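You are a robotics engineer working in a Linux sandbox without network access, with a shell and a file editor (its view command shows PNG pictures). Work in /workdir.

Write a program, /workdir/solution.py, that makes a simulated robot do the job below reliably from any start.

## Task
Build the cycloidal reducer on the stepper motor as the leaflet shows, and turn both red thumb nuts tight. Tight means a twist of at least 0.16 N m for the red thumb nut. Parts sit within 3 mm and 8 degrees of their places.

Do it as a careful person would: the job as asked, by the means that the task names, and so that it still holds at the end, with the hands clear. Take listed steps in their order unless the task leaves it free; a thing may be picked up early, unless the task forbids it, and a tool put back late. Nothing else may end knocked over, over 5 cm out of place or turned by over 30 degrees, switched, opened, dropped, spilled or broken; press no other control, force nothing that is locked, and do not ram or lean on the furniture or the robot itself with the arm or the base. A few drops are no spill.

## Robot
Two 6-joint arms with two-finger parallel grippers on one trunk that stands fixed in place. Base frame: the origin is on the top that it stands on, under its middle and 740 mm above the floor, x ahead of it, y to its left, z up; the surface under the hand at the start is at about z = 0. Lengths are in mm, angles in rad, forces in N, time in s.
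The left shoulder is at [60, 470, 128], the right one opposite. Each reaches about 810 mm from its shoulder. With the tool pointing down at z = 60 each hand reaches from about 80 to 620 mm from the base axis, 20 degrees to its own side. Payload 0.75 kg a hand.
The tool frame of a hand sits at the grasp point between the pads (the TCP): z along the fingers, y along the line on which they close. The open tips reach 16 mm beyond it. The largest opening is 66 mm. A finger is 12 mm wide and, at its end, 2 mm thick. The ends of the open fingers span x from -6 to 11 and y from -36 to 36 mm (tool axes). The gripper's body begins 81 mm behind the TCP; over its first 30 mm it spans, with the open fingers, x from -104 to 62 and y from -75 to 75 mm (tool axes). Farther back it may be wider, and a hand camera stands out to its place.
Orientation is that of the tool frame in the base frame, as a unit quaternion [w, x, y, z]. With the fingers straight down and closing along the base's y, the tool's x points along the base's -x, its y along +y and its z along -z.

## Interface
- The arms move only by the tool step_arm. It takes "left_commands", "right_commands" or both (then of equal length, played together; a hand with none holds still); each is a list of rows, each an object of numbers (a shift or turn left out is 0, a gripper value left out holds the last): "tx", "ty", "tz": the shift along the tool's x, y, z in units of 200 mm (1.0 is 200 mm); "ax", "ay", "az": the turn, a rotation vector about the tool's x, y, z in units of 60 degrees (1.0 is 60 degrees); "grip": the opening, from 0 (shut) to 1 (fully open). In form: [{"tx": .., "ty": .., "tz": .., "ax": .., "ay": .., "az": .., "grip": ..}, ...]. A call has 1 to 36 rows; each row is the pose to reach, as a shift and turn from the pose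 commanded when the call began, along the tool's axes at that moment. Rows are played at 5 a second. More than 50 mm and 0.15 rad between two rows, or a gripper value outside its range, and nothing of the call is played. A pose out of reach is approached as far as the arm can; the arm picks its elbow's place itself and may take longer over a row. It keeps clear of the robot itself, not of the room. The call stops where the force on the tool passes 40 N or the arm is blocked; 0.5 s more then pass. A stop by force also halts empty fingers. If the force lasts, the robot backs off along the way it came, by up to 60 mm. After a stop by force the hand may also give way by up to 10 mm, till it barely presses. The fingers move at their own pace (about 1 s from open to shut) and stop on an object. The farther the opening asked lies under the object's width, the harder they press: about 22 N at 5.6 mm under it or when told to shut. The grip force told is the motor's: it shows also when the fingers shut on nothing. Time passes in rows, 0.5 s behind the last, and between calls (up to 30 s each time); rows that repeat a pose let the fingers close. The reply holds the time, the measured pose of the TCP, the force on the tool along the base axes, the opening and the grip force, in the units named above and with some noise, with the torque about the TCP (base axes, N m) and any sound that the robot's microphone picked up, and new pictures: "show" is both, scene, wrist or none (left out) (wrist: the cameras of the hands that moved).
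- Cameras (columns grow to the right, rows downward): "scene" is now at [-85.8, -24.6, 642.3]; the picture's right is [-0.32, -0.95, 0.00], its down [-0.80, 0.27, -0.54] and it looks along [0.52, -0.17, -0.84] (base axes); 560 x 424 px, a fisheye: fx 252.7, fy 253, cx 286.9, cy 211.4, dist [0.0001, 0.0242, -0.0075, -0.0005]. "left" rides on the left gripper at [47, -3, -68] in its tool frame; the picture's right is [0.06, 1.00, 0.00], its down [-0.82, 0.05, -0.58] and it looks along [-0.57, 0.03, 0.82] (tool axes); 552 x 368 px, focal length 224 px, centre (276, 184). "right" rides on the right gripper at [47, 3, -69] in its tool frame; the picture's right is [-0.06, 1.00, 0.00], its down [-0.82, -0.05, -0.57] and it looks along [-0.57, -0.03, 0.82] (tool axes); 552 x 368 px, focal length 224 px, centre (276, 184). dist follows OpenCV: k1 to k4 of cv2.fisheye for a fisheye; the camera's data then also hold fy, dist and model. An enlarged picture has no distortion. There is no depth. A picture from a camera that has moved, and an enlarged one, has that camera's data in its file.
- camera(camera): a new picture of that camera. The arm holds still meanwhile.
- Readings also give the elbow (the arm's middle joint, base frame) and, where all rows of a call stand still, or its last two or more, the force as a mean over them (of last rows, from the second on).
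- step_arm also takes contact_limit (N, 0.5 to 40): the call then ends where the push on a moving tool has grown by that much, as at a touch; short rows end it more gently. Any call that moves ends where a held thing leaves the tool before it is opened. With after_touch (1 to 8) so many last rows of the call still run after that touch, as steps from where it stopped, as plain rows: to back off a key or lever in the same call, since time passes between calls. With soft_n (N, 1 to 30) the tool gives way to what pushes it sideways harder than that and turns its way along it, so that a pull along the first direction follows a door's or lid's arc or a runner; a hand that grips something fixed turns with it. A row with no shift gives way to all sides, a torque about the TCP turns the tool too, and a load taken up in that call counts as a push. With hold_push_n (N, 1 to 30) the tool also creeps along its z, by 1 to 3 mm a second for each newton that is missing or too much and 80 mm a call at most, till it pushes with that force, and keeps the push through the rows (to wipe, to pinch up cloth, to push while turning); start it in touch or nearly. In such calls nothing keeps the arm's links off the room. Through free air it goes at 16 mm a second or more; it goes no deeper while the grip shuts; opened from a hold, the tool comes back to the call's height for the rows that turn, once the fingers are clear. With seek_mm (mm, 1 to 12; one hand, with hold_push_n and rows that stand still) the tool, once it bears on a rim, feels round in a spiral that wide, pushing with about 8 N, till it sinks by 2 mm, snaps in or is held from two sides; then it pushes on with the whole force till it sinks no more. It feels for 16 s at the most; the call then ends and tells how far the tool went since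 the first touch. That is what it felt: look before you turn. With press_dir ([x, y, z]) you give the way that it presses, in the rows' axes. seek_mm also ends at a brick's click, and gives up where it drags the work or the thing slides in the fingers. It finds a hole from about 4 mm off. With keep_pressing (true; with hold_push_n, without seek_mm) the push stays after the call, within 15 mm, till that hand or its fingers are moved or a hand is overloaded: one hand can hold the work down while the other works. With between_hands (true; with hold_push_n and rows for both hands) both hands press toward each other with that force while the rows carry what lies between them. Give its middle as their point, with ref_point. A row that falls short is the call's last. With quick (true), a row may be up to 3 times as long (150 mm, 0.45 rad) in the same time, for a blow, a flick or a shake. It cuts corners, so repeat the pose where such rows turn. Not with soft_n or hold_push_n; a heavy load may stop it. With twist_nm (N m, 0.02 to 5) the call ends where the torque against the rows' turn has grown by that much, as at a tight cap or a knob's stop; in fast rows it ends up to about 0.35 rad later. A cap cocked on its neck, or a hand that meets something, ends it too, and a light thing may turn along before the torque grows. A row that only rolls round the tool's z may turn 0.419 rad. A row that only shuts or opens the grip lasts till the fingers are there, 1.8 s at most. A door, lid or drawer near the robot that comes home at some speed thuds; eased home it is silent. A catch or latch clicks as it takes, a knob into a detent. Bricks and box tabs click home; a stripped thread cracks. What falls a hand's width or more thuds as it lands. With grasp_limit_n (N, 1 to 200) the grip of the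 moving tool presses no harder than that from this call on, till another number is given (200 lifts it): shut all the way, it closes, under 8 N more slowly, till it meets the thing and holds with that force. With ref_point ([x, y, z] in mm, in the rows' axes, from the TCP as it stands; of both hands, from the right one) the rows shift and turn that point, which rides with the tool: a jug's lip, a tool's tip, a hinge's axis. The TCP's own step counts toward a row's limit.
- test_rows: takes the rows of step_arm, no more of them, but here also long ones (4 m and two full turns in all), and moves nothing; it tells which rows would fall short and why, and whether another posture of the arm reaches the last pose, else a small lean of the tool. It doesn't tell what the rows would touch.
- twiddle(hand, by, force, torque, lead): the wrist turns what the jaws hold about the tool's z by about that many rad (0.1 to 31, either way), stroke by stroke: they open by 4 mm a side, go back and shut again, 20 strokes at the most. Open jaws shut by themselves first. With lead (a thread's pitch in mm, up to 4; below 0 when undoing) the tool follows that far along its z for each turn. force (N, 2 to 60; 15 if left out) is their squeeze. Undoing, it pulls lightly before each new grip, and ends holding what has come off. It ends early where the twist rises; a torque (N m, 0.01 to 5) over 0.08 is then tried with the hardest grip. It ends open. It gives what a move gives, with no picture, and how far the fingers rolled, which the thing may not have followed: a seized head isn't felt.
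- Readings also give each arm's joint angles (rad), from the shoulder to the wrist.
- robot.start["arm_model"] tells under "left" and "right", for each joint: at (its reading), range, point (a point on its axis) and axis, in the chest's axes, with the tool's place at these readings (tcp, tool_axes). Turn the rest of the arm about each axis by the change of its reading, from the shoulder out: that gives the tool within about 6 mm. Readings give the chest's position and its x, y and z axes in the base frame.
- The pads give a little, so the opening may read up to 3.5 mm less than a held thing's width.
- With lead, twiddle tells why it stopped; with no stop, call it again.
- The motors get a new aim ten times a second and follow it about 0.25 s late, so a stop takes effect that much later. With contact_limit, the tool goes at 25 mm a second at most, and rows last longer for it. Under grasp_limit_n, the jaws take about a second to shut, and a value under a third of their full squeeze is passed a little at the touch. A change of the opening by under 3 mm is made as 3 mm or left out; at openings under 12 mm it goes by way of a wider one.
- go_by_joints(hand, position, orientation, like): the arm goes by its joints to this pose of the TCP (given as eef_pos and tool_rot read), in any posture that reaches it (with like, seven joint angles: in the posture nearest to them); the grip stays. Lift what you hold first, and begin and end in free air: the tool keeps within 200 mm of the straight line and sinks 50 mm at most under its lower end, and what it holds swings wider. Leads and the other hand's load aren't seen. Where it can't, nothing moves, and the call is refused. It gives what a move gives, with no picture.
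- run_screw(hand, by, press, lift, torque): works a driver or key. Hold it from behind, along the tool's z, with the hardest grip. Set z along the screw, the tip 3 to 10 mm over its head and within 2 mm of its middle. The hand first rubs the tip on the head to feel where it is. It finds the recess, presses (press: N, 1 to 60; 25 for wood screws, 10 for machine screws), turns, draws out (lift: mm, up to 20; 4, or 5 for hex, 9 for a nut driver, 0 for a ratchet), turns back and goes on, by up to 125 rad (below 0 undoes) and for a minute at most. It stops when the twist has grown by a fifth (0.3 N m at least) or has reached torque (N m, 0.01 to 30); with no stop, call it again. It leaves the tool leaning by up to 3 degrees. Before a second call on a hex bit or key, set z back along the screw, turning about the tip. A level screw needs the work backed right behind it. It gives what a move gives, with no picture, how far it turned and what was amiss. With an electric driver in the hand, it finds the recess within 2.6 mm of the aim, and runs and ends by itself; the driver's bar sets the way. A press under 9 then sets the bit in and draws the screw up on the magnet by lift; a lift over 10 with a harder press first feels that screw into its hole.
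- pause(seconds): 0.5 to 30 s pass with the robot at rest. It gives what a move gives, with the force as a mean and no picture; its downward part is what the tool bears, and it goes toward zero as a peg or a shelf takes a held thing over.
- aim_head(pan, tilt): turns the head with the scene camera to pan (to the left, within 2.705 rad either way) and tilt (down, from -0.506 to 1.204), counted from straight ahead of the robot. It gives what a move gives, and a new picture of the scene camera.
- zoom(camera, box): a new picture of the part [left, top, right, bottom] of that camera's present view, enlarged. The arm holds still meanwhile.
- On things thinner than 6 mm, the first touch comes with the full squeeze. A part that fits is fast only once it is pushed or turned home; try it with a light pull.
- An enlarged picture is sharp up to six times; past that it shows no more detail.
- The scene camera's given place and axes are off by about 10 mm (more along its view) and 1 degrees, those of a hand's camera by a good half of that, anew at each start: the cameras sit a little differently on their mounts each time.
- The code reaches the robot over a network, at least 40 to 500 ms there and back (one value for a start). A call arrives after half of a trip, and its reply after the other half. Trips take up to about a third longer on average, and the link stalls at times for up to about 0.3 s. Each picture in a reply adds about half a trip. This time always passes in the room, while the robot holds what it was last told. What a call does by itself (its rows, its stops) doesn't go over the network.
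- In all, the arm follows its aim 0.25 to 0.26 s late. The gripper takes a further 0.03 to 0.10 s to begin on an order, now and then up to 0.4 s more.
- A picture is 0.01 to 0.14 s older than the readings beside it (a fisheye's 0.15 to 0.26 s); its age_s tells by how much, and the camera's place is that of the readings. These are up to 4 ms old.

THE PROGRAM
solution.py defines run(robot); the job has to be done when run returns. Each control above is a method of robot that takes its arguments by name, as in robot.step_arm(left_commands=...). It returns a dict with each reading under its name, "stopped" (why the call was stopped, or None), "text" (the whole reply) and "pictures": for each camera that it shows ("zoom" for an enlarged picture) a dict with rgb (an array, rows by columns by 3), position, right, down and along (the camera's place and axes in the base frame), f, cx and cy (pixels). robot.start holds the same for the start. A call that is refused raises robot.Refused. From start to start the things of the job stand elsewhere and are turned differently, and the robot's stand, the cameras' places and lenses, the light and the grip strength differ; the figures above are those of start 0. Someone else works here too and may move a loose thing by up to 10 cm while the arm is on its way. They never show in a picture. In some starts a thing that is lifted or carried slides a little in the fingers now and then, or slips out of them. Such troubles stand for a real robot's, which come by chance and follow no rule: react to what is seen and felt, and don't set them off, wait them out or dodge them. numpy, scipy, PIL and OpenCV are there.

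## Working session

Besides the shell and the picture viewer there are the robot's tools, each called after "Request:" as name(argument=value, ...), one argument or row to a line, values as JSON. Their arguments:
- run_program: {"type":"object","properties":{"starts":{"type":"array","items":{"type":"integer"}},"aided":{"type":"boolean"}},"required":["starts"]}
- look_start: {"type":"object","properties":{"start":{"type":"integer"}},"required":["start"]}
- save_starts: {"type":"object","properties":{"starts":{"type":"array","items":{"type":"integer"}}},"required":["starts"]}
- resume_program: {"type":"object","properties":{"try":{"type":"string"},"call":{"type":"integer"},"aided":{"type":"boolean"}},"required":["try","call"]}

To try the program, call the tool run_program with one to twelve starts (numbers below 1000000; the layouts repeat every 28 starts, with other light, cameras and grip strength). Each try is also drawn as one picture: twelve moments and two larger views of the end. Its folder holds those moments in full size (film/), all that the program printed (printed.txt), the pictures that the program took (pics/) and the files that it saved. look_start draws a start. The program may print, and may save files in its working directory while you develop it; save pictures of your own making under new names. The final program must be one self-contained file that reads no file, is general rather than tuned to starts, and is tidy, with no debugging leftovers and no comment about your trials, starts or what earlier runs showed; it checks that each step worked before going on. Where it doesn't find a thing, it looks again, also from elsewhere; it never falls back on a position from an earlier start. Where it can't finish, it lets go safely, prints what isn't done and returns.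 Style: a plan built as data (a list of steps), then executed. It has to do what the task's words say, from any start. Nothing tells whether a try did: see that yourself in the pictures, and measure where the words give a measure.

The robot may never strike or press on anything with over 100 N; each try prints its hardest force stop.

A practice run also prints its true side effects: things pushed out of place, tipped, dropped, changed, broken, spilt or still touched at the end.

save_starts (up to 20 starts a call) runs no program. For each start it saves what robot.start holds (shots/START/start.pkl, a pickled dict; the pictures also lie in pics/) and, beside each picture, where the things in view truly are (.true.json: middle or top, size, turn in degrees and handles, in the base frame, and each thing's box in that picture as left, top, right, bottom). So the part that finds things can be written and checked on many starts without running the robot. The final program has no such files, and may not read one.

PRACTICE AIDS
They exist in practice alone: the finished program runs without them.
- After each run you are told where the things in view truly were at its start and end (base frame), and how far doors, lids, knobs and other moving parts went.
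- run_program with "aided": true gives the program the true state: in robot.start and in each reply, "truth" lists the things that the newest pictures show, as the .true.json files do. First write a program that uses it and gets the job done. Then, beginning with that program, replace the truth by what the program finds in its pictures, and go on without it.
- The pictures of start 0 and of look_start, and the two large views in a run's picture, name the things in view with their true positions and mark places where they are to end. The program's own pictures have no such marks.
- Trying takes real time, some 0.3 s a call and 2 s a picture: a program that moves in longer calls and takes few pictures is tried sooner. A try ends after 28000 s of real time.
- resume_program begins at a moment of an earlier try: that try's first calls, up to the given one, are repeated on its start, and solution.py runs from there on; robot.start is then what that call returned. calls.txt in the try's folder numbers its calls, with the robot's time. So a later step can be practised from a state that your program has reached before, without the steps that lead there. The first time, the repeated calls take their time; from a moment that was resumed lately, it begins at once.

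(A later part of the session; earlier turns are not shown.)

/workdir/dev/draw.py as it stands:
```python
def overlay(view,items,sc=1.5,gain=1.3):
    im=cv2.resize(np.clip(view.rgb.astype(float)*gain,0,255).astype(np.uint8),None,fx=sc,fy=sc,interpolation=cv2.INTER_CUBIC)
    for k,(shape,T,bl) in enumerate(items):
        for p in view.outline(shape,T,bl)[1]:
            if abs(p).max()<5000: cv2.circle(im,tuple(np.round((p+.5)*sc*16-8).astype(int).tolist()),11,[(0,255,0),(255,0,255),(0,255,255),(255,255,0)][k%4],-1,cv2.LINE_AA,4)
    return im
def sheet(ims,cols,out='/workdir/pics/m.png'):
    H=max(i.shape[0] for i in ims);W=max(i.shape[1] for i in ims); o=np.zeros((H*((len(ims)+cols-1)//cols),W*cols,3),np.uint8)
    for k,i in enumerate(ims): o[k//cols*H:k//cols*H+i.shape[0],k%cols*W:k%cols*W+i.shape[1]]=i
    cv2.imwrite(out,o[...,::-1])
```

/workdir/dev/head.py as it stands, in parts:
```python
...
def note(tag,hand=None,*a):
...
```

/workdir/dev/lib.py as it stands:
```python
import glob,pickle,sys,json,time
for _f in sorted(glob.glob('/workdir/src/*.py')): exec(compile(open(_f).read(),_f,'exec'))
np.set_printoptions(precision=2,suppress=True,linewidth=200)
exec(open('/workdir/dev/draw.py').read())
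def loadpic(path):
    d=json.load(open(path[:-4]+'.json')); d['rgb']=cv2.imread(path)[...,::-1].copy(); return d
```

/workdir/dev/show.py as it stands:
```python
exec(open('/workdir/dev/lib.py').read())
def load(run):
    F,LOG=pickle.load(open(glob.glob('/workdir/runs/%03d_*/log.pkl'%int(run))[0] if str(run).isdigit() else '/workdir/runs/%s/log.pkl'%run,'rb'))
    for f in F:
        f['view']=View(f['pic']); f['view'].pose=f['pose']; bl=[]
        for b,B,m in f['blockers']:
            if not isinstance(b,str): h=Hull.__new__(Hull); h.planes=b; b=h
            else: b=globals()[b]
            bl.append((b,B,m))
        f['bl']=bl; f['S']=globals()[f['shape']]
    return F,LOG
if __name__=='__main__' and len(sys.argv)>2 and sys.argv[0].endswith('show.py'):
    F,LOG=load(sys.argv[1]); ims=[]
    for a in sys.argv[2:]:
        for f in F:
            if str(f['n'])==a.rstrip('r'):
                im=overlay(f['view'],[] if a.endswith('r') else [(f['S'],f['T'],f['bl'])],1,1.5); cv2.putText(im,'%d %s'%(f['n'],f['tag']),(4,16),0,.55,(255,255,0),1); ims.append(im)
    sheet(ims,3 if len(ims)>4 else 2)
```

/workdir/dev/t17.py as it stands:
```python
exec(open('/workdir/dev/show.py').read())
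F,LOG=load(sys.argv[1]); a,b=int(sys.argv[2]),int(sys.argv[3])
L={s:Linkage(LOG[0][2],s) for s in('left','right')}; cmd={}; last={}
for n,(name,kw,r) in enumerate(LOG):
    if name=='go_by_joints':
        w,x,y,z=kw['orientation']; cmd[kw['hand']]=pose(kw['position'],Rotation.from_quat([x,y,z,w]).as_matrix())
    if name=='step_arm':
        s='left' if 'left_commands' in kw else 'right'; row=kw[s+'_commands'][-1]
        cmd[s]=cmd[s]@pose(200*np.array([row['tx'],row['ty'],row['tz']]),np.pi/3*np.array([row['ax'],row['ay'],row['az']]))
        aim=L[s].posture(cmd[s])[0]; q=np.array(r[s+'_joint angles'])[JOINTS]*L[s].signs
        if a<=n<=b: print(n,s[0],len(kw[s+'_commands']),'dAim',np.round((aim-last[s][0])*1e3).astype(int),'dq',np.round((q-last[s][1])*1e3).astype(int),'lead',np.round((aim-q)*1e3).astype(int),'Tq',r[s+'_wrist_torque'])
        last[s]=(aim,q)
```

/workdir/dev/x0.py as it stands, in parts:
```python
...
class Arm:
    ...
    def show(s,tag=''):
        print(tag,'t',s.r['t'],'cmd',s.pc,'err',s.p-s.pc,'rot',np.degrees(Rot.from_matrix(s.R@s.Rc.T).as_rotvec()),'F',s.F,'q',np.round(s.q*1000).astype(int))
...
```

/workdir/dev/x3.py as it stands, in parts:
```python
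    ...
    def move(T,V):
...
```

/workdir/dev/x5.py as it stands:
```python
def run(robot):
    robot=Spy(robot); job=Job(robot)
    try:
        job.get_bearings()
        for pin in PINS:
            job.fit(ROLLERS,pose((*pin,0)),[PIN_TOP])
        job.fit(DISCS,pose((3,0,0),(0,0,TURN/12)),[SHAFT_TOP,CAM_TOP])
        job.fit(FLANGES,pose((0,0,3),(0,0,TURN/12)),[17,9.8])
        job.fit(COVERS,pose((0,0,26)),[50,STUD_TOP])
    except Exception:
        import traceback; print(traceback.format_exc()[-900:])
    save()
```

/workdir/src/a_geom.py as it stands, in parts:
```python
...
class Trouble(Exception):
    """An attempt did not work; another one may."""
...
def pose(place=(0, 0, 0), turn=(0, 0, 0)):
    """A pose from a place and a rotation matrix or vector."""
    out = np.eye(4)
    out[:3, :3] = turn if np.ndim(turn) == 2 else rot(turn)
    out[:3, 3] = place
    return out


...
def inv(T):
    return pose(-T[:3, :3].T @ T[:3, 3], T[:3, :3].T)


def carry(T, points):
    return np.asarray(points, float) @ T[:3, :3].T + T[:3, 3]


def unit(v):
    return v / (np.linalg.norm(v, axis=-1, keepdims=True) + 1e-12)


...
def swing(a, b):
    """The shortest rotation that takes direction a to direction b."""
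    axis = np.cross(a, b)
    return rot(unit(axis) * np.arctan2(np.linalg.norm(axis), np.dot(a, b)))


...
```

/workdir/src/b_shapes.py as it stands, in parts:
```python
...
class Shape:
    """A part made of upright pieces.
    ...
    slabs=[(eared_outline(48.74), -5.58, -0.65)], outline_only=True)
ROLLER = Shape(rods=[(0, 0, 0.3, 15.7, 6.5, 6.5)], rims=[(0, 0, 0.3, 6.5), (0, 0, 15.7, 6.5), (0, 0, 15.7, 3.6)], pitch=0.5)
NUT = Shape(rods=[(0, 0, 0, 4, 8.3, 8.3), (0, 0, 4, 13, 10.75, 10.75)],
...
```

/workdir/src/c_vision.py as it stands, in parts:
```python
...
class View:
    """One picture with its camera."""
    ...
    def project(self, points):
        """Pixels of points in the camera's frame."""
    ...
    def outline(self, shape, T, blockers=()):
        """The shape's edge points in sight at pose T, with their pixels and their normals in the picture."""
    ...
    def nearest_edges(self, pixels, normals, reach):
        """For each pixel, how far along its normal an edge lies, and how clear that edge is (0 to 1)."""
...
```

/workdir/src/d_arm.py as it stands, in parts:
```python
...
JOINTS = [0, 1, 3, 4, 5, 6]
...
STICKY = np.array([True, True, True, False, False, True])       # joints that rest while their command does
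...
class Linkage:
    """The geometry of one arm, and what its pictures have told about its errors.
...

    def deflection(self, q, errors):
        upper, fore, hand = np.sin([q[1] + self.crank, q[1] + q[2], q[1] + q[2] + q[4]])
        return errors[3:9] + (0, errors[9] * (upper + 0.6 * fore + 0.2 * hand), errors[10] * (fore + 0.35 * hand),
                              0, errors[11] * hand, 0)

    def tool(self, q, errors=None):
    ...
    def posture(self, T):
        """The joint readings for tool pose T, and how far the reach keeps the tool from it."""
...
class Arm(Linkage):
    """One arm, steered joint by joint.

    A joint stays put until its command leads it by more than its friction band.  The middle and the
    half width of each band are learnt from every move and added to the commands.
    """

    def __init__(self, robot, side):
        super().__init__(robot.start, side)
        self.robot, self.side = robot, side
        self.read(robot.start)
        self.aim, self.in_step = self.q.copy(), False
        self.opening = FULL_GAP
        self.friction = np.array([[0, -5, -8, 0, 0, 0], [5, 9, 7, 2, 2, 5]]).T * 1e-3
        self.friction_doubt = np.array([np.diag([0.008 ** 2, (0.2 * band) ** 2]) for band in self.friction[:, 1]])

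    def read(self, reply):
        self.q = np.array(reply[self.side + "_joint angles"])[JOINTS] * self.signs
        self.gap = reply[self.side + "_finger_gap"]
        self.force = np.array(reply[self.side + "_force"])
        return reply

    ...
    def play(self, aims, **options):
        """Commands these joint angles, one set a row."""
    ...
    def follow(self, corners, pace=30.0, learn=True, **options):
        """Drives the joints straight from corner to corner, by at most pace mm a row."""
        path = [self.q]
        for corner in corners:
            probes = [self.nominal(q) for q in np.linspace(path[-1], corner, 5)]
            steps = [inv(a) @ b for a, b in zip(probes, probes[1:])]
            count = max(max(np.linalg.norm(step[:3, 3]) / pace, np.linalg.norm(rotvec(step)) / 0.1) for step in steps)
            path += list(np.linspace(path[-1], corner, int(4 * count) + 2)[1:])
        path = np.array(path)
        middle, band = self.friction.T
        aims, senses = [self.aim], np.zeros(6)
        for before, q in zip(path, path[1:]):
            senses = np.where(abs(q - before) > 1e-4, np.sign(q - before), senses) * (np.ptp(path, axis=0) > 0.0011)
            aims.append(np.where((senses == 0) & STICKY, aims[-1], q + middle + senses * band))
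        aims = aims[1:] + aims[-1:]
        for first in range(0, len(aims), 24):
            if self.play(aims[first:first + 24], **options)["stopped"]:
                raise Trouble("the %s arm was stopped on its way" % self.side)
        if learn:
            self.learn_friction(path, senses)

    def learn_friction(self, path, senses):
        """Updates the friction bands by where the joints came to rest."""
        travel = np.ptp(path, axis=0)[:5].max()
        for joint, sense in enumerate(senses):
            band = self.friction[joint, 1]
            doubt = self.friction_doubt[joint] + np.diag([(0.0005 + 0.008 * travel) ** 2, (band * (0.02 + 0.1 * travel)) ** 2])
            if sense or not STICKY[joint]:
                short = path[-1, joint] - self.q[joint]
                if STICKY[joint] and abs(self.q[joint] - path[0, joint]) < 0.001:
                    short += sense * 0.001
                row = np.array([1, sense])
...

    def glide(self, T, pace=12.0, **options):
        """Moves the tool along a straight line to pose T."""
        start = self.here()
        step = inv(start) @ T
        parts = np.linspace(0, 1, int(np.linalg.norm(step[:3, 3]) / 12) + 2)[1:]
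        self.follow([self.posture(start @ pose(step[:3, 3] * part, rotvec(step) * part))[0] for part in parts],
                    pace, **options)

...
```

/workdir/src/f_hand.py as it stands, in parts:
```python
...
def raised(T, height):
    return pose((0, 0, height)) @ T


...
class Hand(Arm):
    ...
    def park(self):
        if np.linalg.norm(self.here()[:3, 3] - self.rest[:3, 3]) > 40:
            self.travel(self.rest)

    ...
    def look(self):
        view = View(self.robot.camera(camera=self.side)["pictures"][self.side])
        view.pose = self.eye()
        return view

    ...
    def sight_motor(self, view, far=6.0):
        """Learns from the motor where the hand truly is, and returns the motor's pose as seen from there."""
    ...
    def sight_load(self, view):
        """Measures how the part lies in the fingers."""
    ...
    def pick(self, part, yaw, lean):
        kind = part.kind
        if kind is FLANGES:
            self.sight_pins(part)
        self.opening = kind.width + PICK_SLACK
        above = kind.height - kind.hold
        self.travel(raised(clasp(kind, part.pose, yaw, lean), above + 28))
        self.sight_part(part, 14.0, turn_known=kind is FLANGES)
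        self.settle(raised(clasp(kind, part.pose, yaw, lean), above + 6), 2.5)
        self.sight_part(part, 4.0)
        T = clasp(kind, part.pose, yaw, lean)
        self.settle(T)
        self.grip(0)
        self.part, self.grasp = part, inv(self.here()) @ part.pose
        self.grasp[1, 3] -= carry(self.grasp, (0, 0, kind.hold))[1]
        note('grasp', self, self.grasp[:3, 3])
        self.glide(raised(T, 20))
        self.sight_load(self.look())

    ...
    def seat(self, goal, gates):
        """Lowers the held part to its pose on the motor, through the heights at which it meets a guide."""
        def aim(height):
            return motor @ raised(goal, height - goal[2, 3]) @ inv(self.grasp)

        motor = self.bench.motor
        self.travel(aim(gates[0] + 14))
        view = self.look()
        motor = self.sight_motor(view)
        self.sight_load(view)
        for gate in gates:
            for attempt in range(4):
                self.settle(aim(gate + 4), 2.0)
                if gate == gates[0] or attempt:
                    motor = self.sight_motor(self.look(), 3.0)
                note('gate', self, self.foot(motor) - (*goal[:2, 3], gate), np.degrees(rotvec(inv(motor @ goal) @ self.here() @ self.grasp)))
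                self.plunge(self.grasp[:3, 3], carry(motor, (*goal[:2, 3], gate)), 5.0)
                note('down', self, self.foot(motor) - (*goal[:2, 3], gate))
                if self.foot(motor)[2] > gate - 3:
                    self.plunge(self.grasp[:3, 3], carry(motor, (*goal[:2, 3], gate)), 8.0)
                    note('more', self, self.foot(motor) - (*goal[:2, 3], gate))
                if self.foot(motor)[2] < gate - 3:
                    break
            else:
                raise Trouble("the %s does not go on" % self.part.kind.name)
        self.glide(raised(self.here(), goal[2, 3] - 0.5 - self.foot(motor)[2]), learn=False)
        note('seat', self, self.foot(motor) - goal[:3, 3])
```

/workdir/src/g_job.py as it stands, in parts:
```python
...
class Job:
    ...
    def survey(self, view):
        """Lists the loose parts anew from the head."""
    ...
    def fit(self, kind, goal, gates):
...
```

```bash
cd /workdir; cat > dev/lg.sh <<'E'
#!/bin/bash
# lg.sh RUN regex  -> filtered log
grep -E "$2" /workdir/runs/$(printf %03d $1)_*/log.txt -h | sed -E 's/ sd \[[^]]*\]//; s/ +/ /g; s/\[ /[/g' | cut -c1-${3:-150}
E
chmod +x dev/lg.sh; dev/lg.sh 14 'load|gate|down|more|seat|check|choice|relay|grasp|part .* f1'; wc -l solution.py
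```

```text
[28] l choice roller [323.77 284.95] 5.759586531581287 F [4.8 -3.4 4.5] gap 66.1
[32] l part 0.77 174 f1341 d [0.49 -0.3 -1.67] [-0.1 0.38 0. ]
[35] l part 0.69 157 f1305 d [0.65 -0.3 -1.42] [0. 0.51 0.01]
[37] l grasp [1.77 0. 21.47] F [-1.3 0.1 3.8] gap 11.9
[40] l load 0.82 112 f1126 d [0.53 -0.32 -0.39] [0.39 1.08 -0. ] in-hand [1.15 -0.01 21.85] axis [-0.67 0.18]
[43] l load 0.79 107 f1142 d [-0.06 0.04 -0.26] [0.1 0.02 0. ] in-hand [1.23 -0. 22.11] axis [-0.74 0.11]
[45] l gate [0.28 -0.27 4.16] [0.37 0.12 0.06] F [0.3 -0.8 3.5] gap 11.9
[46] l down [-0.8 1.58 -1.63] F [-3.3 6.3 6.1] gap 11.9
[47] l more [-0.46 0.1 -8.98] F [1. -1.5 2.8] gap 11.9
[48] l seat [-0.11 -0.51 -0.48] F [1.9 -0.8 2.4] gap 11.9
[52] l check 0.81 120 f1341 d [0.42 -0.25 -1.61] [-0.07 0.65 0.01]
[52] l choice roller [315.14 168.65] 5.235987755982989 F [-0.5 0.2 -4.7] gap 20.9
[55] l part 0.83 187 f1341 d [0.06 -0.28 -1.08] [0.15 0.44 -0.01]
[58] l part 0.83 188 f1312 d [-0.07 -0.07 -0.46] [0.31 0.6 -0. ]
[60] l grasp [0.25 0.01 20.14] F [-1.7 2.6 2.7] gap 11.6
[63] l load 0.74 103 f1101 d [-0. -0.22 -0.19] [0.66 0.74 0. ] in-hand [0.06 -0.11 20.33] axis [-0.31 0.26]
[67] l load 0.76 105 f1096 d [0.09 -0. -0.55] [0.98 0.43 -0. ] in-hand [0.01 -0.03 20.88] axis [-1.37 0.14]
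[69] l gate [0.28 0.16 3.17] [-0.01 0.04 0.15] F [2.5 -1.3 3.2] gap 11.6
[70] l down [0.1 0.3 -6.13] F [-0.6 4. 1.3] gap 11.3
[71] l seat [0.6 0.17 -0.36] F [0.7 -1.5 3.1] gap 11.3
[75] l check 0.77 151 f1326 d [0.7 -0.59 -0.87] [1.06 0.57 0. ]
[75] l choice roller [391.97 154.47] 5.497787143782138 F [0.2 0.6 -4.1] gap 21.5
[78] l part 0.72 161 f1341 d [0.51 -0.5 -1.77] [-0.07 0.46 -0.01]
[81] l part 0.73 165 f1265 d [-0.09 -0.08 -0.58] [0.24 0.01 -0. ]
[83] l grasp [2.67 -0. 21.97] F [1.2 -2.5 4.4] gap 11.3
[86] l load 0.86 119 f1091 d [0.43 -0.49 -0.95] [0.39 1.02 0. ] in-hand [2.02 -0.04 22.92] axis [-0.94 0.47]
[90] l load 0.74 101 f1111 d [0.06 0.07 -0.58] [1.07 0.31 -0. ] in-hand [2.03 0.05 23.5 ] axis [-1.92 -0.06]
[92] l gate [-0.85 -0.05 4.25] [-0.2 -0.01 -0.15] F [1.4 -1. 3. ] gap 11.3
[93] l down [0.01 -0.34 -4.64] F [-0.2 -0.4 3.3] gap 11.3
[94] l seat [1.03 0.52 -0.82] F [0.4 1.1 3.3] gap 11.3
[98] l check 0.78 160 f1341 d [-0.21 0.01 0.41] [0.16 0.15 -0.01]
[98] r choice roller [176.97 -145.79] 1.3089969389957472 F [3.9 1.6 3.4] gap 66.1
[102] r part 0.79 179 f1341 d [0.01 -0.1 -0.19] [-0.57 0.28 -0. ]
[105] r part 0.79 178 f1341 d [-0.02 -0.36 0.31] [-0.35 -0.03 -0. ]
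[107] r grasp [1.67 -0.02 21.34] F [-1.7 -1. 3.1] gap 11.6
[110] r load 0.77 106 f1326 d [-0.06 -0.23 0.99] [0.18 0.26 -0. ] in-hand [1.91 -0.02 20.35] axis [0.22 -0.07]
[113] r load 0.80 108 f1326 d [0.06 0.22 -0.41] [-0.07 -0.12 0. ] in-hand [1.68 -0.02 20.77] axis [0.18 0.07]
[118] r gate [-0.09 -0.62 -3.13] [0.23 0.27 -0.14] F [0.9 5.1 -5. ] gap 11.3
[119] r down [0.62 1.32 -0.93] F [-4.5 -12.7 -1.1] gap 11.3
[120] r more [-0.51 -0.5 -7.17] F [-4.5 -13.3 -2.2] gap 11.3
[121] r seat [-0.72 -1.06 -0.45] F [0.5 1.4 2.8] gap 11.3
[125] r check 0.80 128 f1341 d [-0.35 0.23 -0.75] [-0.53 0.18 -0. ]
[125] l choice roller [174.18 154.64] 4.974188368183839 F [5. -3.8 4.8] gap 21.2
1234 solution.py
```

```bash
cd /workdir; python3 dev/t17.py 14 111 121; cat > dev/t18.py <<'E'
exec(open('/workdir/dev/show.py').read())
name=sys.argv[1]; G={}
for run in sys.argv[2:]:
    F,_=load(run)
    for f in F:
        if f['shape']!=name or f['view'].f<400: continue
        v=f['view']; S=f['S']; T=f['T']; P=inv(v.pose)@f['prior']
        T=pose(T[:3,3],swing(T[:3,2],P[:3,2])@T[:3,:3]) if f['tag']!='load' else T
        ft=v.fit(S,T,f['bl'],spread=(3,3,3,.001,.001,.05)); T=ft.T
        pts,px,nr=v.outline(S,T,f['bl']); off,cl=v.nearest_edges(px,nr,4)
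        eye=inv(T)[:3,3]; rad=np.hypot(*pts[:,:2].T); out=np.sign(((v.project(carry(T,pts*(1.01,1.01,1)))-px)*nr).sum(1))
        near=(unit(pts[:,:2])@unit(eye[:2])); mm=off*out*carry(T,pts)[:,2]/v.f
        for p,r,n,m,c in zip(pts,rad,near,mm,cl):
            if c>.3: G.setdefault((round(p[2],1) if (abs(pts[:,2]-p[2])<1e-6).sum()>6 else -1,round(r,1) if (abs(rad-r)<1e-6).sum()>6 else -1,'near' if n>.6 else 'far' if n<-.6 else 'side'),[]).append(m)
        print(f['tag'][0],'%.2f'%(v.pose@T)[2,3] if f['tag']=='part' else '%.2f'%(inv(P)@T)[2,3],end='; ')
print()
for k in sorted(G):
    if len(G[k])>15: print(k,len(G[k]),np.percentile(G[k],[20,50,80]))
E
python3 dev/t18.py ROLLER 12 14
```

```text
111 r 23 dAim [   12   572 -1173    -4   607 -1554] dq [   14   562 -1196   -10   616 -1541] lead [  3 -13   5   3  -8   0] Tq [-0.06, 0.05, 0.0]
114 r 3 dAim [-11  26  38   9 -38 -24] dq [ -3  19  51  10 -51 -19] lead [-5 -7 -8  1  5 -5] Tq [-0.07, -0.01, -0.08]
115 r 2 dAim [  0 -20 -23  -6  10  16] dq [  0   0 -16  -3  18   7] lead [ -5 -27 -15  -1  -2   4] Tq [0.13, 0.01, 0.11]
116 r 2 dAim [ 0 -5 18 -1 -5  0] dq [  0  -1  16   0 -20   2] lead [ -5 -31 -13  -2  12   2] Tq [-0.04, 0.02, 0.05]
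117 r 2 dAim [  0  -3 -17   0   7   0] dq [ 0 -2  0  1  2  0] lead [ -5 -32 -30  -3  17   2] Tq [0.18, -0.02, 0.11]
119 r 3 dAim [  0  27   0   4 -14   0] dq [  0   2 -11   0   2   0] lead [ -5  -6 -19   1   1   2] Tq [0.05, -0.07, 0.08]
120 r 4 dAim [ 0 12  0  0 14  0] dq [  0  17 -10   2  16   0] lead [ -5 -12  -9  -1  -1   2] Tq [0.15, -0.13, 0.09]
121 r 2 dAim [  0   8  33   1 -29   0] dq [  0   9  21   0 -23   0] lead [ -5 -13   3   0  -7   2] Tq [-0.16, 0.0, 0.09]
p -0.89; p -1.26; l -0.93; l 0.67; p -0.88; p -0.60; l -1.27; l 0.89; p -2.27; p -1.56; l -0.59; l 0.60; p -1.22; p -1.03; l -0.40; l -0.26; c -1.53; p -0.75; p -0.07; l -0.19; l -0.55; c -1.52; p -1.09; p -0.58; l -0.95; l -0.56; c 0.47; p 0.08; p 0.39; l 0.99; l -0.41; c -1.18; 
(-1, np.float64(6.5), 'side') 1054 [-0.05 -0.    0.02]
(np.float64(0.3), np.float64(6.5), 'near') 689 [-0.01  0.    0.03]
(np.float64(0.3), np.float64(6.5), 'side') 315 [-0.03  0.    0.05]
(np.float64(15.7), np.float64(3.6), 'far') 393 [0.04 0.09 0.16]
(np.float64(15.7), np.float64(3.6), 'near') 389 [-0.09 -0.03  0.03]
(np.float64(15.7), np.float64(3.6), 'side') 547 [-0.03  0.04  0.1 ]
(np.float64(15.7), np.float64(6.5), 'far') 768 [-0.03 -0.01  0.01]
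(np.float64(15.7), np.float64(6.5), 'near') 740 [-0.18 -0.07  0.  ]
(np.float64(15.7), np.float64(6.5), 'side') 801 [-0.11 -0.02  0.01]
```

```bash
cd /workdir; cat > dev/t19.py <<'E'
exec(open('/workdir/dev/lib.py').read())
def gather(path):
    LOG=pickle.load(open(path,'rb'))[1]; L={s:Linkage(LOG[0][2],s) for s in('left','right')}; cmd={}; last={}; D={'left':[],'right':[]}
    for n,(name,kw,r) in enumerate(LOG):
        if name=='go_by_joints':
            w,x,y,z=kw['orientation']; cmd[kw['hand']]=pose(kw['position'],Rotation.from_quat([x,y,z,w]).as_matrix()); last.pop(kw['hand'],None)
        if name=='twiddle': cmd.pop(kw['hand'],None)
        if name=='step_arm':
            s='left' if 'left_commands' in kw else 'right'
            if r['stopped'] or 'hold_push_n' in kw: cmd.pop(s,None)
            if s not in cmd: continue
            P=[cmd[s]]+[cmd[s]@pose(200*np.array([row['tx'],row['ty'],row['tz']]),np.pi/3*np.array([row['ax'],row['ay'],row['az']])) for row in kw[s+'_commands']]
            cmd[s]=P[-1]; A=np.array([L[s].posture(p)[0] for p in P[-3:]]); aim=A[-1]; q=np.array(r[s+'_joint angles'])[JOINTS]*L[s].signs
            if s in last and len(P)>2 and abs(A[-1]-A[-2]).max()<1e-6:
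                dq=q-last[s]; sense=np.sign(A[-1]-A[0])*(abs(dq)>.004)*(np.sign(dq)==np.sign(A[-1]-A[0]))
                D[s].append(np.r_[q,(aim-q)*1e3,sense,dq*1e3,n])
            last[s]=q
    return {s:np.array(d) for s,d in D.items()},L
def feats(L,q):
    up,fo,ha=np.sin([q[:,1]+L.crank,q[:,1]+q[:,2],q[:,1]+q[:,2]+q[:,4]]); return up+.6*fo+.2*ha,fo+.35*ha
if sys.argv[0].endswith('t19.py'):
  img=np.full((900,1500,3),255,np.uint8); k=0
  for path in sys.argv[1:]:
    D,L=gather(glob.glob('runs/%s*/log.pkl'%path)[0])
    for s,d in D.items():
        col=[(200,0,0),(0,150,0),(0,0,220),(200,120,0),(150,0,200),(0,160,160),(0,0,0),(120,120,120)][k%8]; k+=1
        l1,l2=feats(L[s],d[:,:6])
        for j,(x,lo,hi) in enumerate(((l1,0,1.7),(l1,0,1.7),(l2,0,1.2),(d[:,5],-3,3),(d[:,5],-3,3),(d[:,5],-3,3))):
            ox,oy=j%3*500,j//3*450
            for y in range(-40,21,10): cv2.line(img,(ox,oy+150-6*y),(ox+480,oy+150-6*y),(200,200,200) if y else (90,90,90))
            for xx,y,se in zip(x,d[:,6+j],d[:,12+j]):
                if se: cv2.drawMarker(img,(int(ox+480*(xx-lo)/(hi-lo)),int(oy+150-6*y)),col,cv2.MARKER_CROSS if se>0 else cv2.MARKER_SQUARE,7)
  cv2.imwrite('pics/m.png',img[...,::-1])
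E
python3 dev/t19.py 012 014 011_start1 011_start5
```

```text
(no output)
```

View /workdir/pics/m.png

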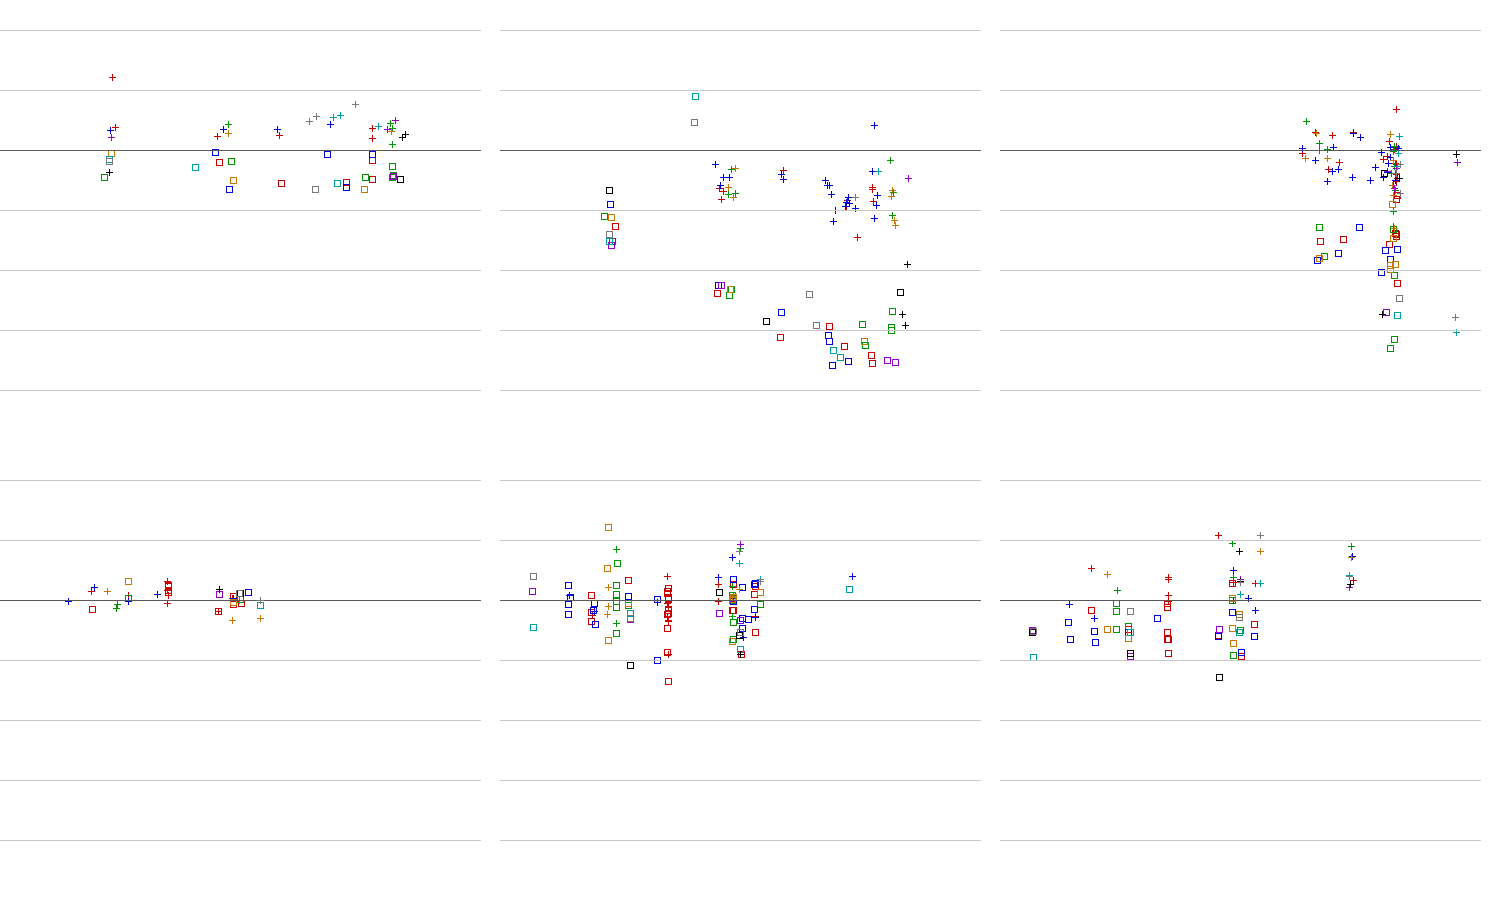

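```bash
cd /workdir; python3 - <<'E'
s=open('src/b_shapes.py').read()
s=s.replace("ROLLER = Shape(rods=[(0, 0, 0.3, 15.7, 6.5, 6.5)], rims=[(0, 0, 0.3, 6.5), (0, 0, 15.7, 6.5), (0, 0, 15.7, 3.6)], pitch=0.5)",
"ROLLER = Shape(rods=[(0, 0, 0.3, 15.7, 6.45, 6.45)], rims=[(0, 0, 0.3, 6.45), (0, 0, 15.7, 6.45), (0, 0, 15.7, 3.6)], pitch=0.5)")
open('src/b_shapes.py','w').write(s)

s=open('src/d_arm.py').read()
s=s.replace('''    A joint stays put until its command leads it by more than its friction band.  The middle and the
    half width of each band are learnt from every move and added to the commands.
''','''    A joint stays put until its command leads it far enough to overcome friction and gravity.  These
    leads, one for each sense, are added to the commands and refined by every free move.
''')
a=s.index("        self.friction = np.array"); b=s.index("    def read(")
s=s[:a]+'''        self.leads = np.array([[-4.5, -28, -16, -1, -1, -5], [4.5, -6, -1, 1, 1, 5]]) * 1e-3

'''+s[b:]
a=s.index("        middle, band = self.friction.T"); b=s.index("    def glide(")
s=s[:a]+'''        aims, senses = [self.aim], np.zeros(6)
        for before, q in zip(path, path[1:]):
            senses = np.where(abs(q - before) > 1e-4, np.sign(q - before), senses) * (np.ptp(path, axis=0) > 0.0011)
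            aims.append(np.where((senses == 0) & STICKY, aims[-1], q + self.lead(q, senses)))
        aims = aims[1:] + aims[-1:] * (2 if len(aims) > 5 else 1)
        for first in range(0, len(aims), 24):
            if self.play(aims[first:first + 24], **options)["stopped"]:
                raise Trouble("the %s arm was stopped on its way" % self.side)
        if learn:
            short = np.clip(path[-1] - self.q, -0.012, 0.012)
            stuck = abs(self.q - path[0]) < 0.0025
            for row, sense in enumerate((-1, 1)):
                self.leads[row] += short * np.where(STICKY, (senses == sense) * np.where(stuck, 0.7, 0.35), 0.15)

    def lead(self, q, senses):
        """How far the commands have to lead the joints; lifting the shoulder takes more at long reach."""
        leads = self.leads.copy()
        leads[0, 1] *= 0.14 + 0.86 * self.loads(q)[0]
        return leads.mean(0) + senses * (leads[1] - leads[0]) / 2

'''+s[b:]
s=s.replace('''    def deflection(self, q, errors):
        upper, fore, hand = np.sin([q[1] + self.crank, q[1] + q[2], q[1] + q[2] + q[4]])
        return errors[3:9] + (0, errors[9] * (upper + 0.6 * fore + 0.2 * hand), errors[10] * (fore + 0.35 * hand),
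                              0, errors[11] * hand, 0)
''','''    def loads(self, q):
        """In proportion to the weight that the shoulder, the elbow and the wrist bear."""
        upper, fore, hand = np.sin([q[1] + self.crank, q[1] + q[2], q[1] + q[2] + q[4]])
        return np.array([upper + 0.6 * fore + 0.2 * hand, fore + 0.35 * hand, hand])

    def deflection(self, q, errors):
        deflection = errors[3:9].copy()
        deflection[[1, 2, 4]] += errors[9:12] * self.loads(q)
        return deflection
''')
open('src/d_arm.py','w').write(s)

s=open('src/f_hand.py').read()
s=s.replace('''                if gate == gates[0] or attempt:
                    motor = self.sight_motor(self.look(), 3.0)
''','''                if gate == gates[0] or attempt:
                    view = self.look()
                    motor = self.sight_motor(view, 3.0)
                    self.sight_load(view)
''')
s=s.replace('''        self.glide(raised(T, 20))
        self.sight_load(self.look())''','''        self.glide(raised(T, 20))
        self.sight_load(self.look())''')
open('src/f_hand.py','w').write(s)

s=open('src/g_job.py').read()
s+='''
    def recover(self):
        """Empties and parks both hands, and looks where the parts are now."""
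        for hand in self.hands:
            if hand.part:
                hand.part = None
            hand.park()
        view = View(self.robot.camera(camera="scene")["pictures"]["scene"])
        view.pose = self.head_error @ view.given
        self.survey(view)

    def attempt(self, action, *arguments):
        for _ in range(4):
            try:
                return action(*arguments)
            except Trouble as trouble:
                note('TROUBLE', None, trouble)
                if any(hand.part for hand in self.hands):
                    raise
                self.recover()
'''
open('src/g_job.py','w').write(s)
E
sed -i 's/job.fit(/job.attempt(job.fit,/' dev/x5.py; python3 build.py dev/head.py dev/x5.py
```

```text
(no output)
```

Request:
run_program(
  starts=[9],
)

```text
start 9: the program ran to its end; ended at 443 s after 327 calls; force stops 0; side effects: none; picture: runs/015_start9/film.png
truly, at the start (base frame, mm): roller middle [315.0, 164.0, 8.0], turned 89.0 degrees; roller middle [392.0, 150.0, 8.0], turned 25.0 degrees; roller middle [323.0, 280.0, 8.0], turned -32.0 degrees; roller middle [398.0, -7.0, 8.0], turned -94.0 degrees; lobed disc middle [181.0, -66.0, 10.0], turned 9.0 degrees; output flange middle [80.0, -216.0, 24.0], turned 2.0 degrees; cover middle [369.0, -215.0, 8.0], turned 49.0 degrees; red thumb nut middle [297.0, -326.0, 7.0], turned -19.0 degrees; red thumb nut middle [173.0, 2.0, 7.0], turned 78.0 degrees; leaflet middle [566.0, 53.0, 133.0], turned -89.0 degrees; brass thumb nut middle [265.0, 375.0, 7.0], turned 90.0 degrees; brass thumb nut middle [205.0, 375.0, 7.0], turned 90.0 degrees; toothed rack middle [270.0, 476.0, 16.0], turned 86.0 degrees; cover plate middle [355.0, 475.0, 9.0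], turned -2.0 degrees; toothed rack middle [194.0, 475.0, 16.0], turned -87.0 degrees
truly, at the end (base frame, mm): roller middle [271.0, -17.0, 68.0], turned 161.0 degrees; roller middle [246.0, 4.0, 68.0], turned -70.0 degrees; roller middle [303.0, 50.0, 68.0], turned -165.0 degrees; roller middle [271.0, 57.0, 68.0], turned 128.0 degrees; roller middle [318.0, 20.0, 68.0], turned -2.0 degrees; roller middle [246.0, 37.0, 68.0], turned 112.0 degrees; roller middle [303.0, -10.0, 68.0], turned 159.0 degrees; lobed disc middle [282.0, 20.0, 70.0], turned 63.0 degrees; output flange middle [280.0, 20.0, 87.0], turned -173.0 degrees; cover middle [279.0, 20.0, 94.0], turned 90.0 degrees; red thumb nut middle [297.0, -326.0, 7.0], turned -19.0 degrees; red thumb nut middle [173.0, 2.0, 7.0], turned 78.0 degrees; brass thumb nut middle [265.0, 375.0, 7.0], turned 90.0 degrees; toothed rack middle [270.0, 476.0, 16.0], turned 86.0 degrees; brass thumb nut middle [205.0, 375.0, 7.0], turned 90.0 degrees; leaflet middle [566.0, 53.0, 133.0], turned -89.0 degrees
```

```bash
cd /workdir; dev/lg.sh 15 'down|more|TROUB|relay' 60 | head -20 | sed 's/ F.*//' | tr '\n' ';'; echo; awk -F'[][]' '$2>205' runs/015_start9/log.txt | sed -E 's/ sd \[[^]]*\]//; s/ +/ /g; s/\[ /[/g' | grep -v 'motor 0.[89]' | cut -c1-130
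```

```text
[48] l down [-0.06 0.27 -5.98];[72] l down [-0.55 0.6 -5.33];[96] l down [-0.82 0.06 -5.55];[123] r down [-0.42 1.04 -5.71];[149] l down [-0.38 -0.47 -2.58];[150] l more [-0.13 0.33 -8.63];[175] l down [-0.15 0.7 -5.35];[203] r down [-0.91 1.66 0.05];[204] r more [-0.4 1.66 0.27];[208] r down [-0.64 -0.6 -3.95];[232] l down [-0.21 0.51 -5.86];[234] l down [-0.45 0.28 -6.09];[239] r relay output flange [77.44 -208.48] 1.57079632679489;[261] r down [-0.58 0.57 0.22];[288] l down [-0.49 1.55 -6.78];[290] l down [0.37 -0.2 0.87];[291] l more [-0.01 0.56 -0.24];[295] l down [0.34 -0.12 -0.15];[296] l more [-0.37 0.78 -7.18];[320] r down [-0.15 -2.09 -9.89];
[207] r load 0.81 109 f1341 d [0.27 -0.03 0.09] [0.1 0.05 -0. ] in-hand [2.57 -0.13 24.99] axis [-1.93 -0.43]
[207] r gate [-1.26 0.45 2.83] [-0.14 -0.08 -0.03] F [6.7 11. -1.2] gap 11.3
[208] r down [-0.64 -0.6 -3.95] F [1.7 1.1 3.3] gap 11.3
[209] r seat [-0.54 -0.35 1. ] F [1.7 2. 2.4] gap 11.3
[213] r check 0.91 179 f1341 d [0.7 0.14 -0.81] [-0.94 0.35 0.01]
[213] l choice lobed disc [177.77 -60.6 ] 4.974188368183839 F [4.2 -2.4 3.5] gap 20.9
[216] l part 0.98 428 f223 d [2.63 -0.52 -0.49] [-0.07 -0. 39.15]
[217] l part 0.88 387 f563 d [-0.01 -0.08 -0.37] [0.07 0.11 59.98]
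[219] l part 0.95 366 f223 d [-0.27 -0.37 -0.46] [-0.01 -0. 0.04]
[220] l part 0.83 319 f432 d [-0.29 0.01 -0.42] [0.03 0. -0. ]
[222] l grasp [0.46 0.03 27.74] F [-2.8 13. 2.4] gap 24.9
[225] l load 0.83 255 f395 d [0.37 0.01 0.78] [-0.1 0.16 -0.17] in-hand [0.84 0.05 26.97] axis [0.67 -0.21]
[228] l load 0.78 240 f391 d [0.21 0.06 -0.05] [0.38 -0.21 -0.08] in-hand [1.06 0.02 27.03] axis [0.43 0.15]
[231] l load 0.78 240 f389 d [0.04 -0.01 -0.07] [-0.02 -0.02 -0.03] in-hand [1.1 0.03 27.1 ] axis [0.41 0.13]
[231] l gate [-0.54 -0.13 3.32] [0.2 -0.05 0.12] F [0.2 -1.5 3.6] gap 24.9
[232] l down [-0.21 0.51 -5.86] F [-0.4 2.3 2.3] gap 24.9
[233] l gate [0.6 0.17 4.51] [-0.13 -0.03 0.16] F [6.2 -13.7 -0.1] gap 24.9
[234] l down [-0.45 0.28 -6.09] F [-0.3 -1.6 2.5] gap 24.9
[235] l seat [-0.05 -0.46 -0.58] F [1.7 -3.9 6. ] gap 24.9
[239] l check 0.86 302 f467 d [-0.53 0.49 -0.54] [-0.05 0.32 -0.27]
[239] r relay output flange [77.44 -208.48] 1.5707963267948966 -0.15 [120. -60.] F [3.6 1.8 3.1] gap 21.2
[243] r part 0.92 462 f223 d [2.51 0.12 -0. ] [-0.15 -0.11 31.83]
[244] r part 0.88 441 f798 d [0.32 -0.65 0.5 ] [-0.4 -0.02 60.17]
[246] r part 0.94 383 f223 d [-0.09 -0.25 -0.68] [0.03 0.14 0. ]
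[247] r part 0.88 359 f703 d [0.19 -0.01 -0.61] [-0.09 -0.05 0. ]
[249] r part 0.95 370 f223 d [0.55 -0.3 -0.46] [-0.15 0.2 0. ]
[250] r part 0.87 342 f600 d [0. -0.04 -0.36] [-0.05 0.1 0. ]
[252] r grasp [-2.13 -0.07 48.5 ] F [-0.1 3.1 5.2] gap 23.2
[255] r load 0.83 264 f503 d [0.34 0.08 -0.22] [0.21 0.01 0. ] in-hand [-2.49 0.02 48.67] axis [8.46 -0.09]
[259] r load 0.83 266 f503 d [-0.23 0.09 -0.02] [0.28 0.05 -0. ] in-hand [-2.26 0.11 48.72] axis [8.41 -0.36]
[261] r down [-0.58 0.57 0.22] F [-0.7 -3.2 4.8] gap 23.2
[263] l choice output flange [120. -59.19] 5.235987755982989 F [4.3 -1.7 4.4] gap 33.9
[267] l part 0.79 400 f223 d [1.06 -4.95 -0.78] [-0.09 -0.03 -0.41]
[268] l part 0.80 403 f780 d [-0.05 -0.01 0.16] [0.02 0.23 0.3 ]
[270] l part 0.85 358 f223 d [0.4 2.33 -1.24] [-0.33 -0.03 0. ]
[271] l part 0.84 353 f618 d [0.26 -0.17 -0.66] [-0.39 -0.09 0.01]
[273] l part 0.83 319 f223 d [0.73 -0.44 0.3 ] [-0.12 0.08 0.01]
[274] l part 0.83 319 f504 d [-0.37 -0.01 0.65] [-0.16 -0.02 0.02]
[276] l grasp [2.18 -0.05 45.78] F [0.2 -3.8 4.5] gap 22.3
[279] l load 0.83 260 f411 d [0.07 -0.18 0.65] [-0.12 0.54 0.86] in-hand [2.07 -0.21 45.14] axis [-0.36 0.35]
[282] l load 0.83 263 f409 d [-0.35 0.09 -0.22] [-0.02 0.1 0.82] in-hand [2.43 -0.21 45.35] axis [-0.45 0.4 ]
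[287] l load 0.85 264 f411 d [0.21 0.24 0.22] [0.29 -0.14 0.18] in-hand [2.3 0.08 45.13] axis [-0.39 0.08]
[287] l gate [-0.16 0.88 2.45] [0. 0.27 -0.02] F [5. -9. -1.] gap 22.3
[288] l down [-0.49 1.55 -6.78] F [-2.4 5.9 -0.2] gap 21.8
[289] l gate [0.37 -0.17 4.87] [0.18 -0.09 -0.13] F [5.8 -12.8 0.5] gap 21.8
[290] l down [0.37 -0.2 0.87] F [1.3 -1.1 7.8] gap 21.8
[291] l more [-0.01 0.56 -0.24] F [-2.7 5.4 7.4] gap 21.8
[294] l load 0.85 264 f409 d [0.53 -0.12 -0.02] [0.09 0.07 -0.25] in-hand [1.75 0.11 45.15] axis [-0.49 0.01]
[294] l gate [0.6 -0.66 5.3 ] [0.08 0.01 0.15] F [-0.3 0.5 -5.7] gap 21.8
[295] l down [0.34 -0.12 -0.15] F [-2.2 4.7 3.9] gap 21.8
[296] l more [-0.37 0.78 -7.18] F [-3.4 6.9 0. ] gap 21.8
[297] l seat [-0.37 0.78 -0.38] F [-4.6 7. 0.3] gap 21.8
[301] l check 0.84 327 f538 d [-0.33 -0.14 0.05] [-0.15 -0.17 0. ]
[301] r choice cover [365.55 -208.22] 0.7853981633974483 F [1.4 0.3 0.1] gap 38.3
[304] r part 0.78 258 f223 d [-3.84 -3.16 1.26] [-0.54 -0.02 0.11]
[305] r part 0.66 196 f439 d [0.1 0.33 1.1 ] [-0.45 -0.88 -179.93]
[307] r part 0.70 217 f223 d [-0.55 -0.81 0.63] [0.59 -0.09 -0.01]
[308] r part 0.64 186 f368 d [-0.04 -0.1 0.69] [0.53 -0.02 0.03]
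[310] r grasp [2.4 -0. 22.33] F [1.7 1.8 6. ] gap 37.1
[313] r load 0.64 171 f331 d [0.39 -1.25 1.92] [0.56 -1.26 0.57] in-hand [3.62 -0.48 20.41] axis [0.7 1.21]
[316] r load 0.61 167 f320 d [-0.06 -0.09 0.37] [-0.51 -0.51 0.16] in-hand [3.72 -0.41 20.05] axis [0.24 1.77]
[319] r load 0.60 165 f320 d [0.03 0.02 -0.13] [0.13 0.26 -0.05] in-hand [3.7 -0.44 20.18] axis [0.34 1.49]
[319] r gate [0.44 -0.29 2.33] [-0.48 0.33 -0.09] F [7.5 19.3 1.9] gap 37.1
[320] r down [-0.15 -2.09 -9.89] F [0.3 0.6 1.8] gap 37.1
[321] r gate [0.67 -0.8 3.81] [-0.26 0.11 -0.06] F [5.2 11.5 -0.5] gap 37.1
[322] r down [-0.14 -1.55 -7.25] F [-2. -4.4 2.4] gap 37.1
[323] r seat [-0.06 -1.39 1.76] F [3.5 9.1 13.8] gap 37.1
[327] r check 0.64 147 f388 d [-0.71 -0.3 -0.17] [1.49 0.44 -0.04]
```

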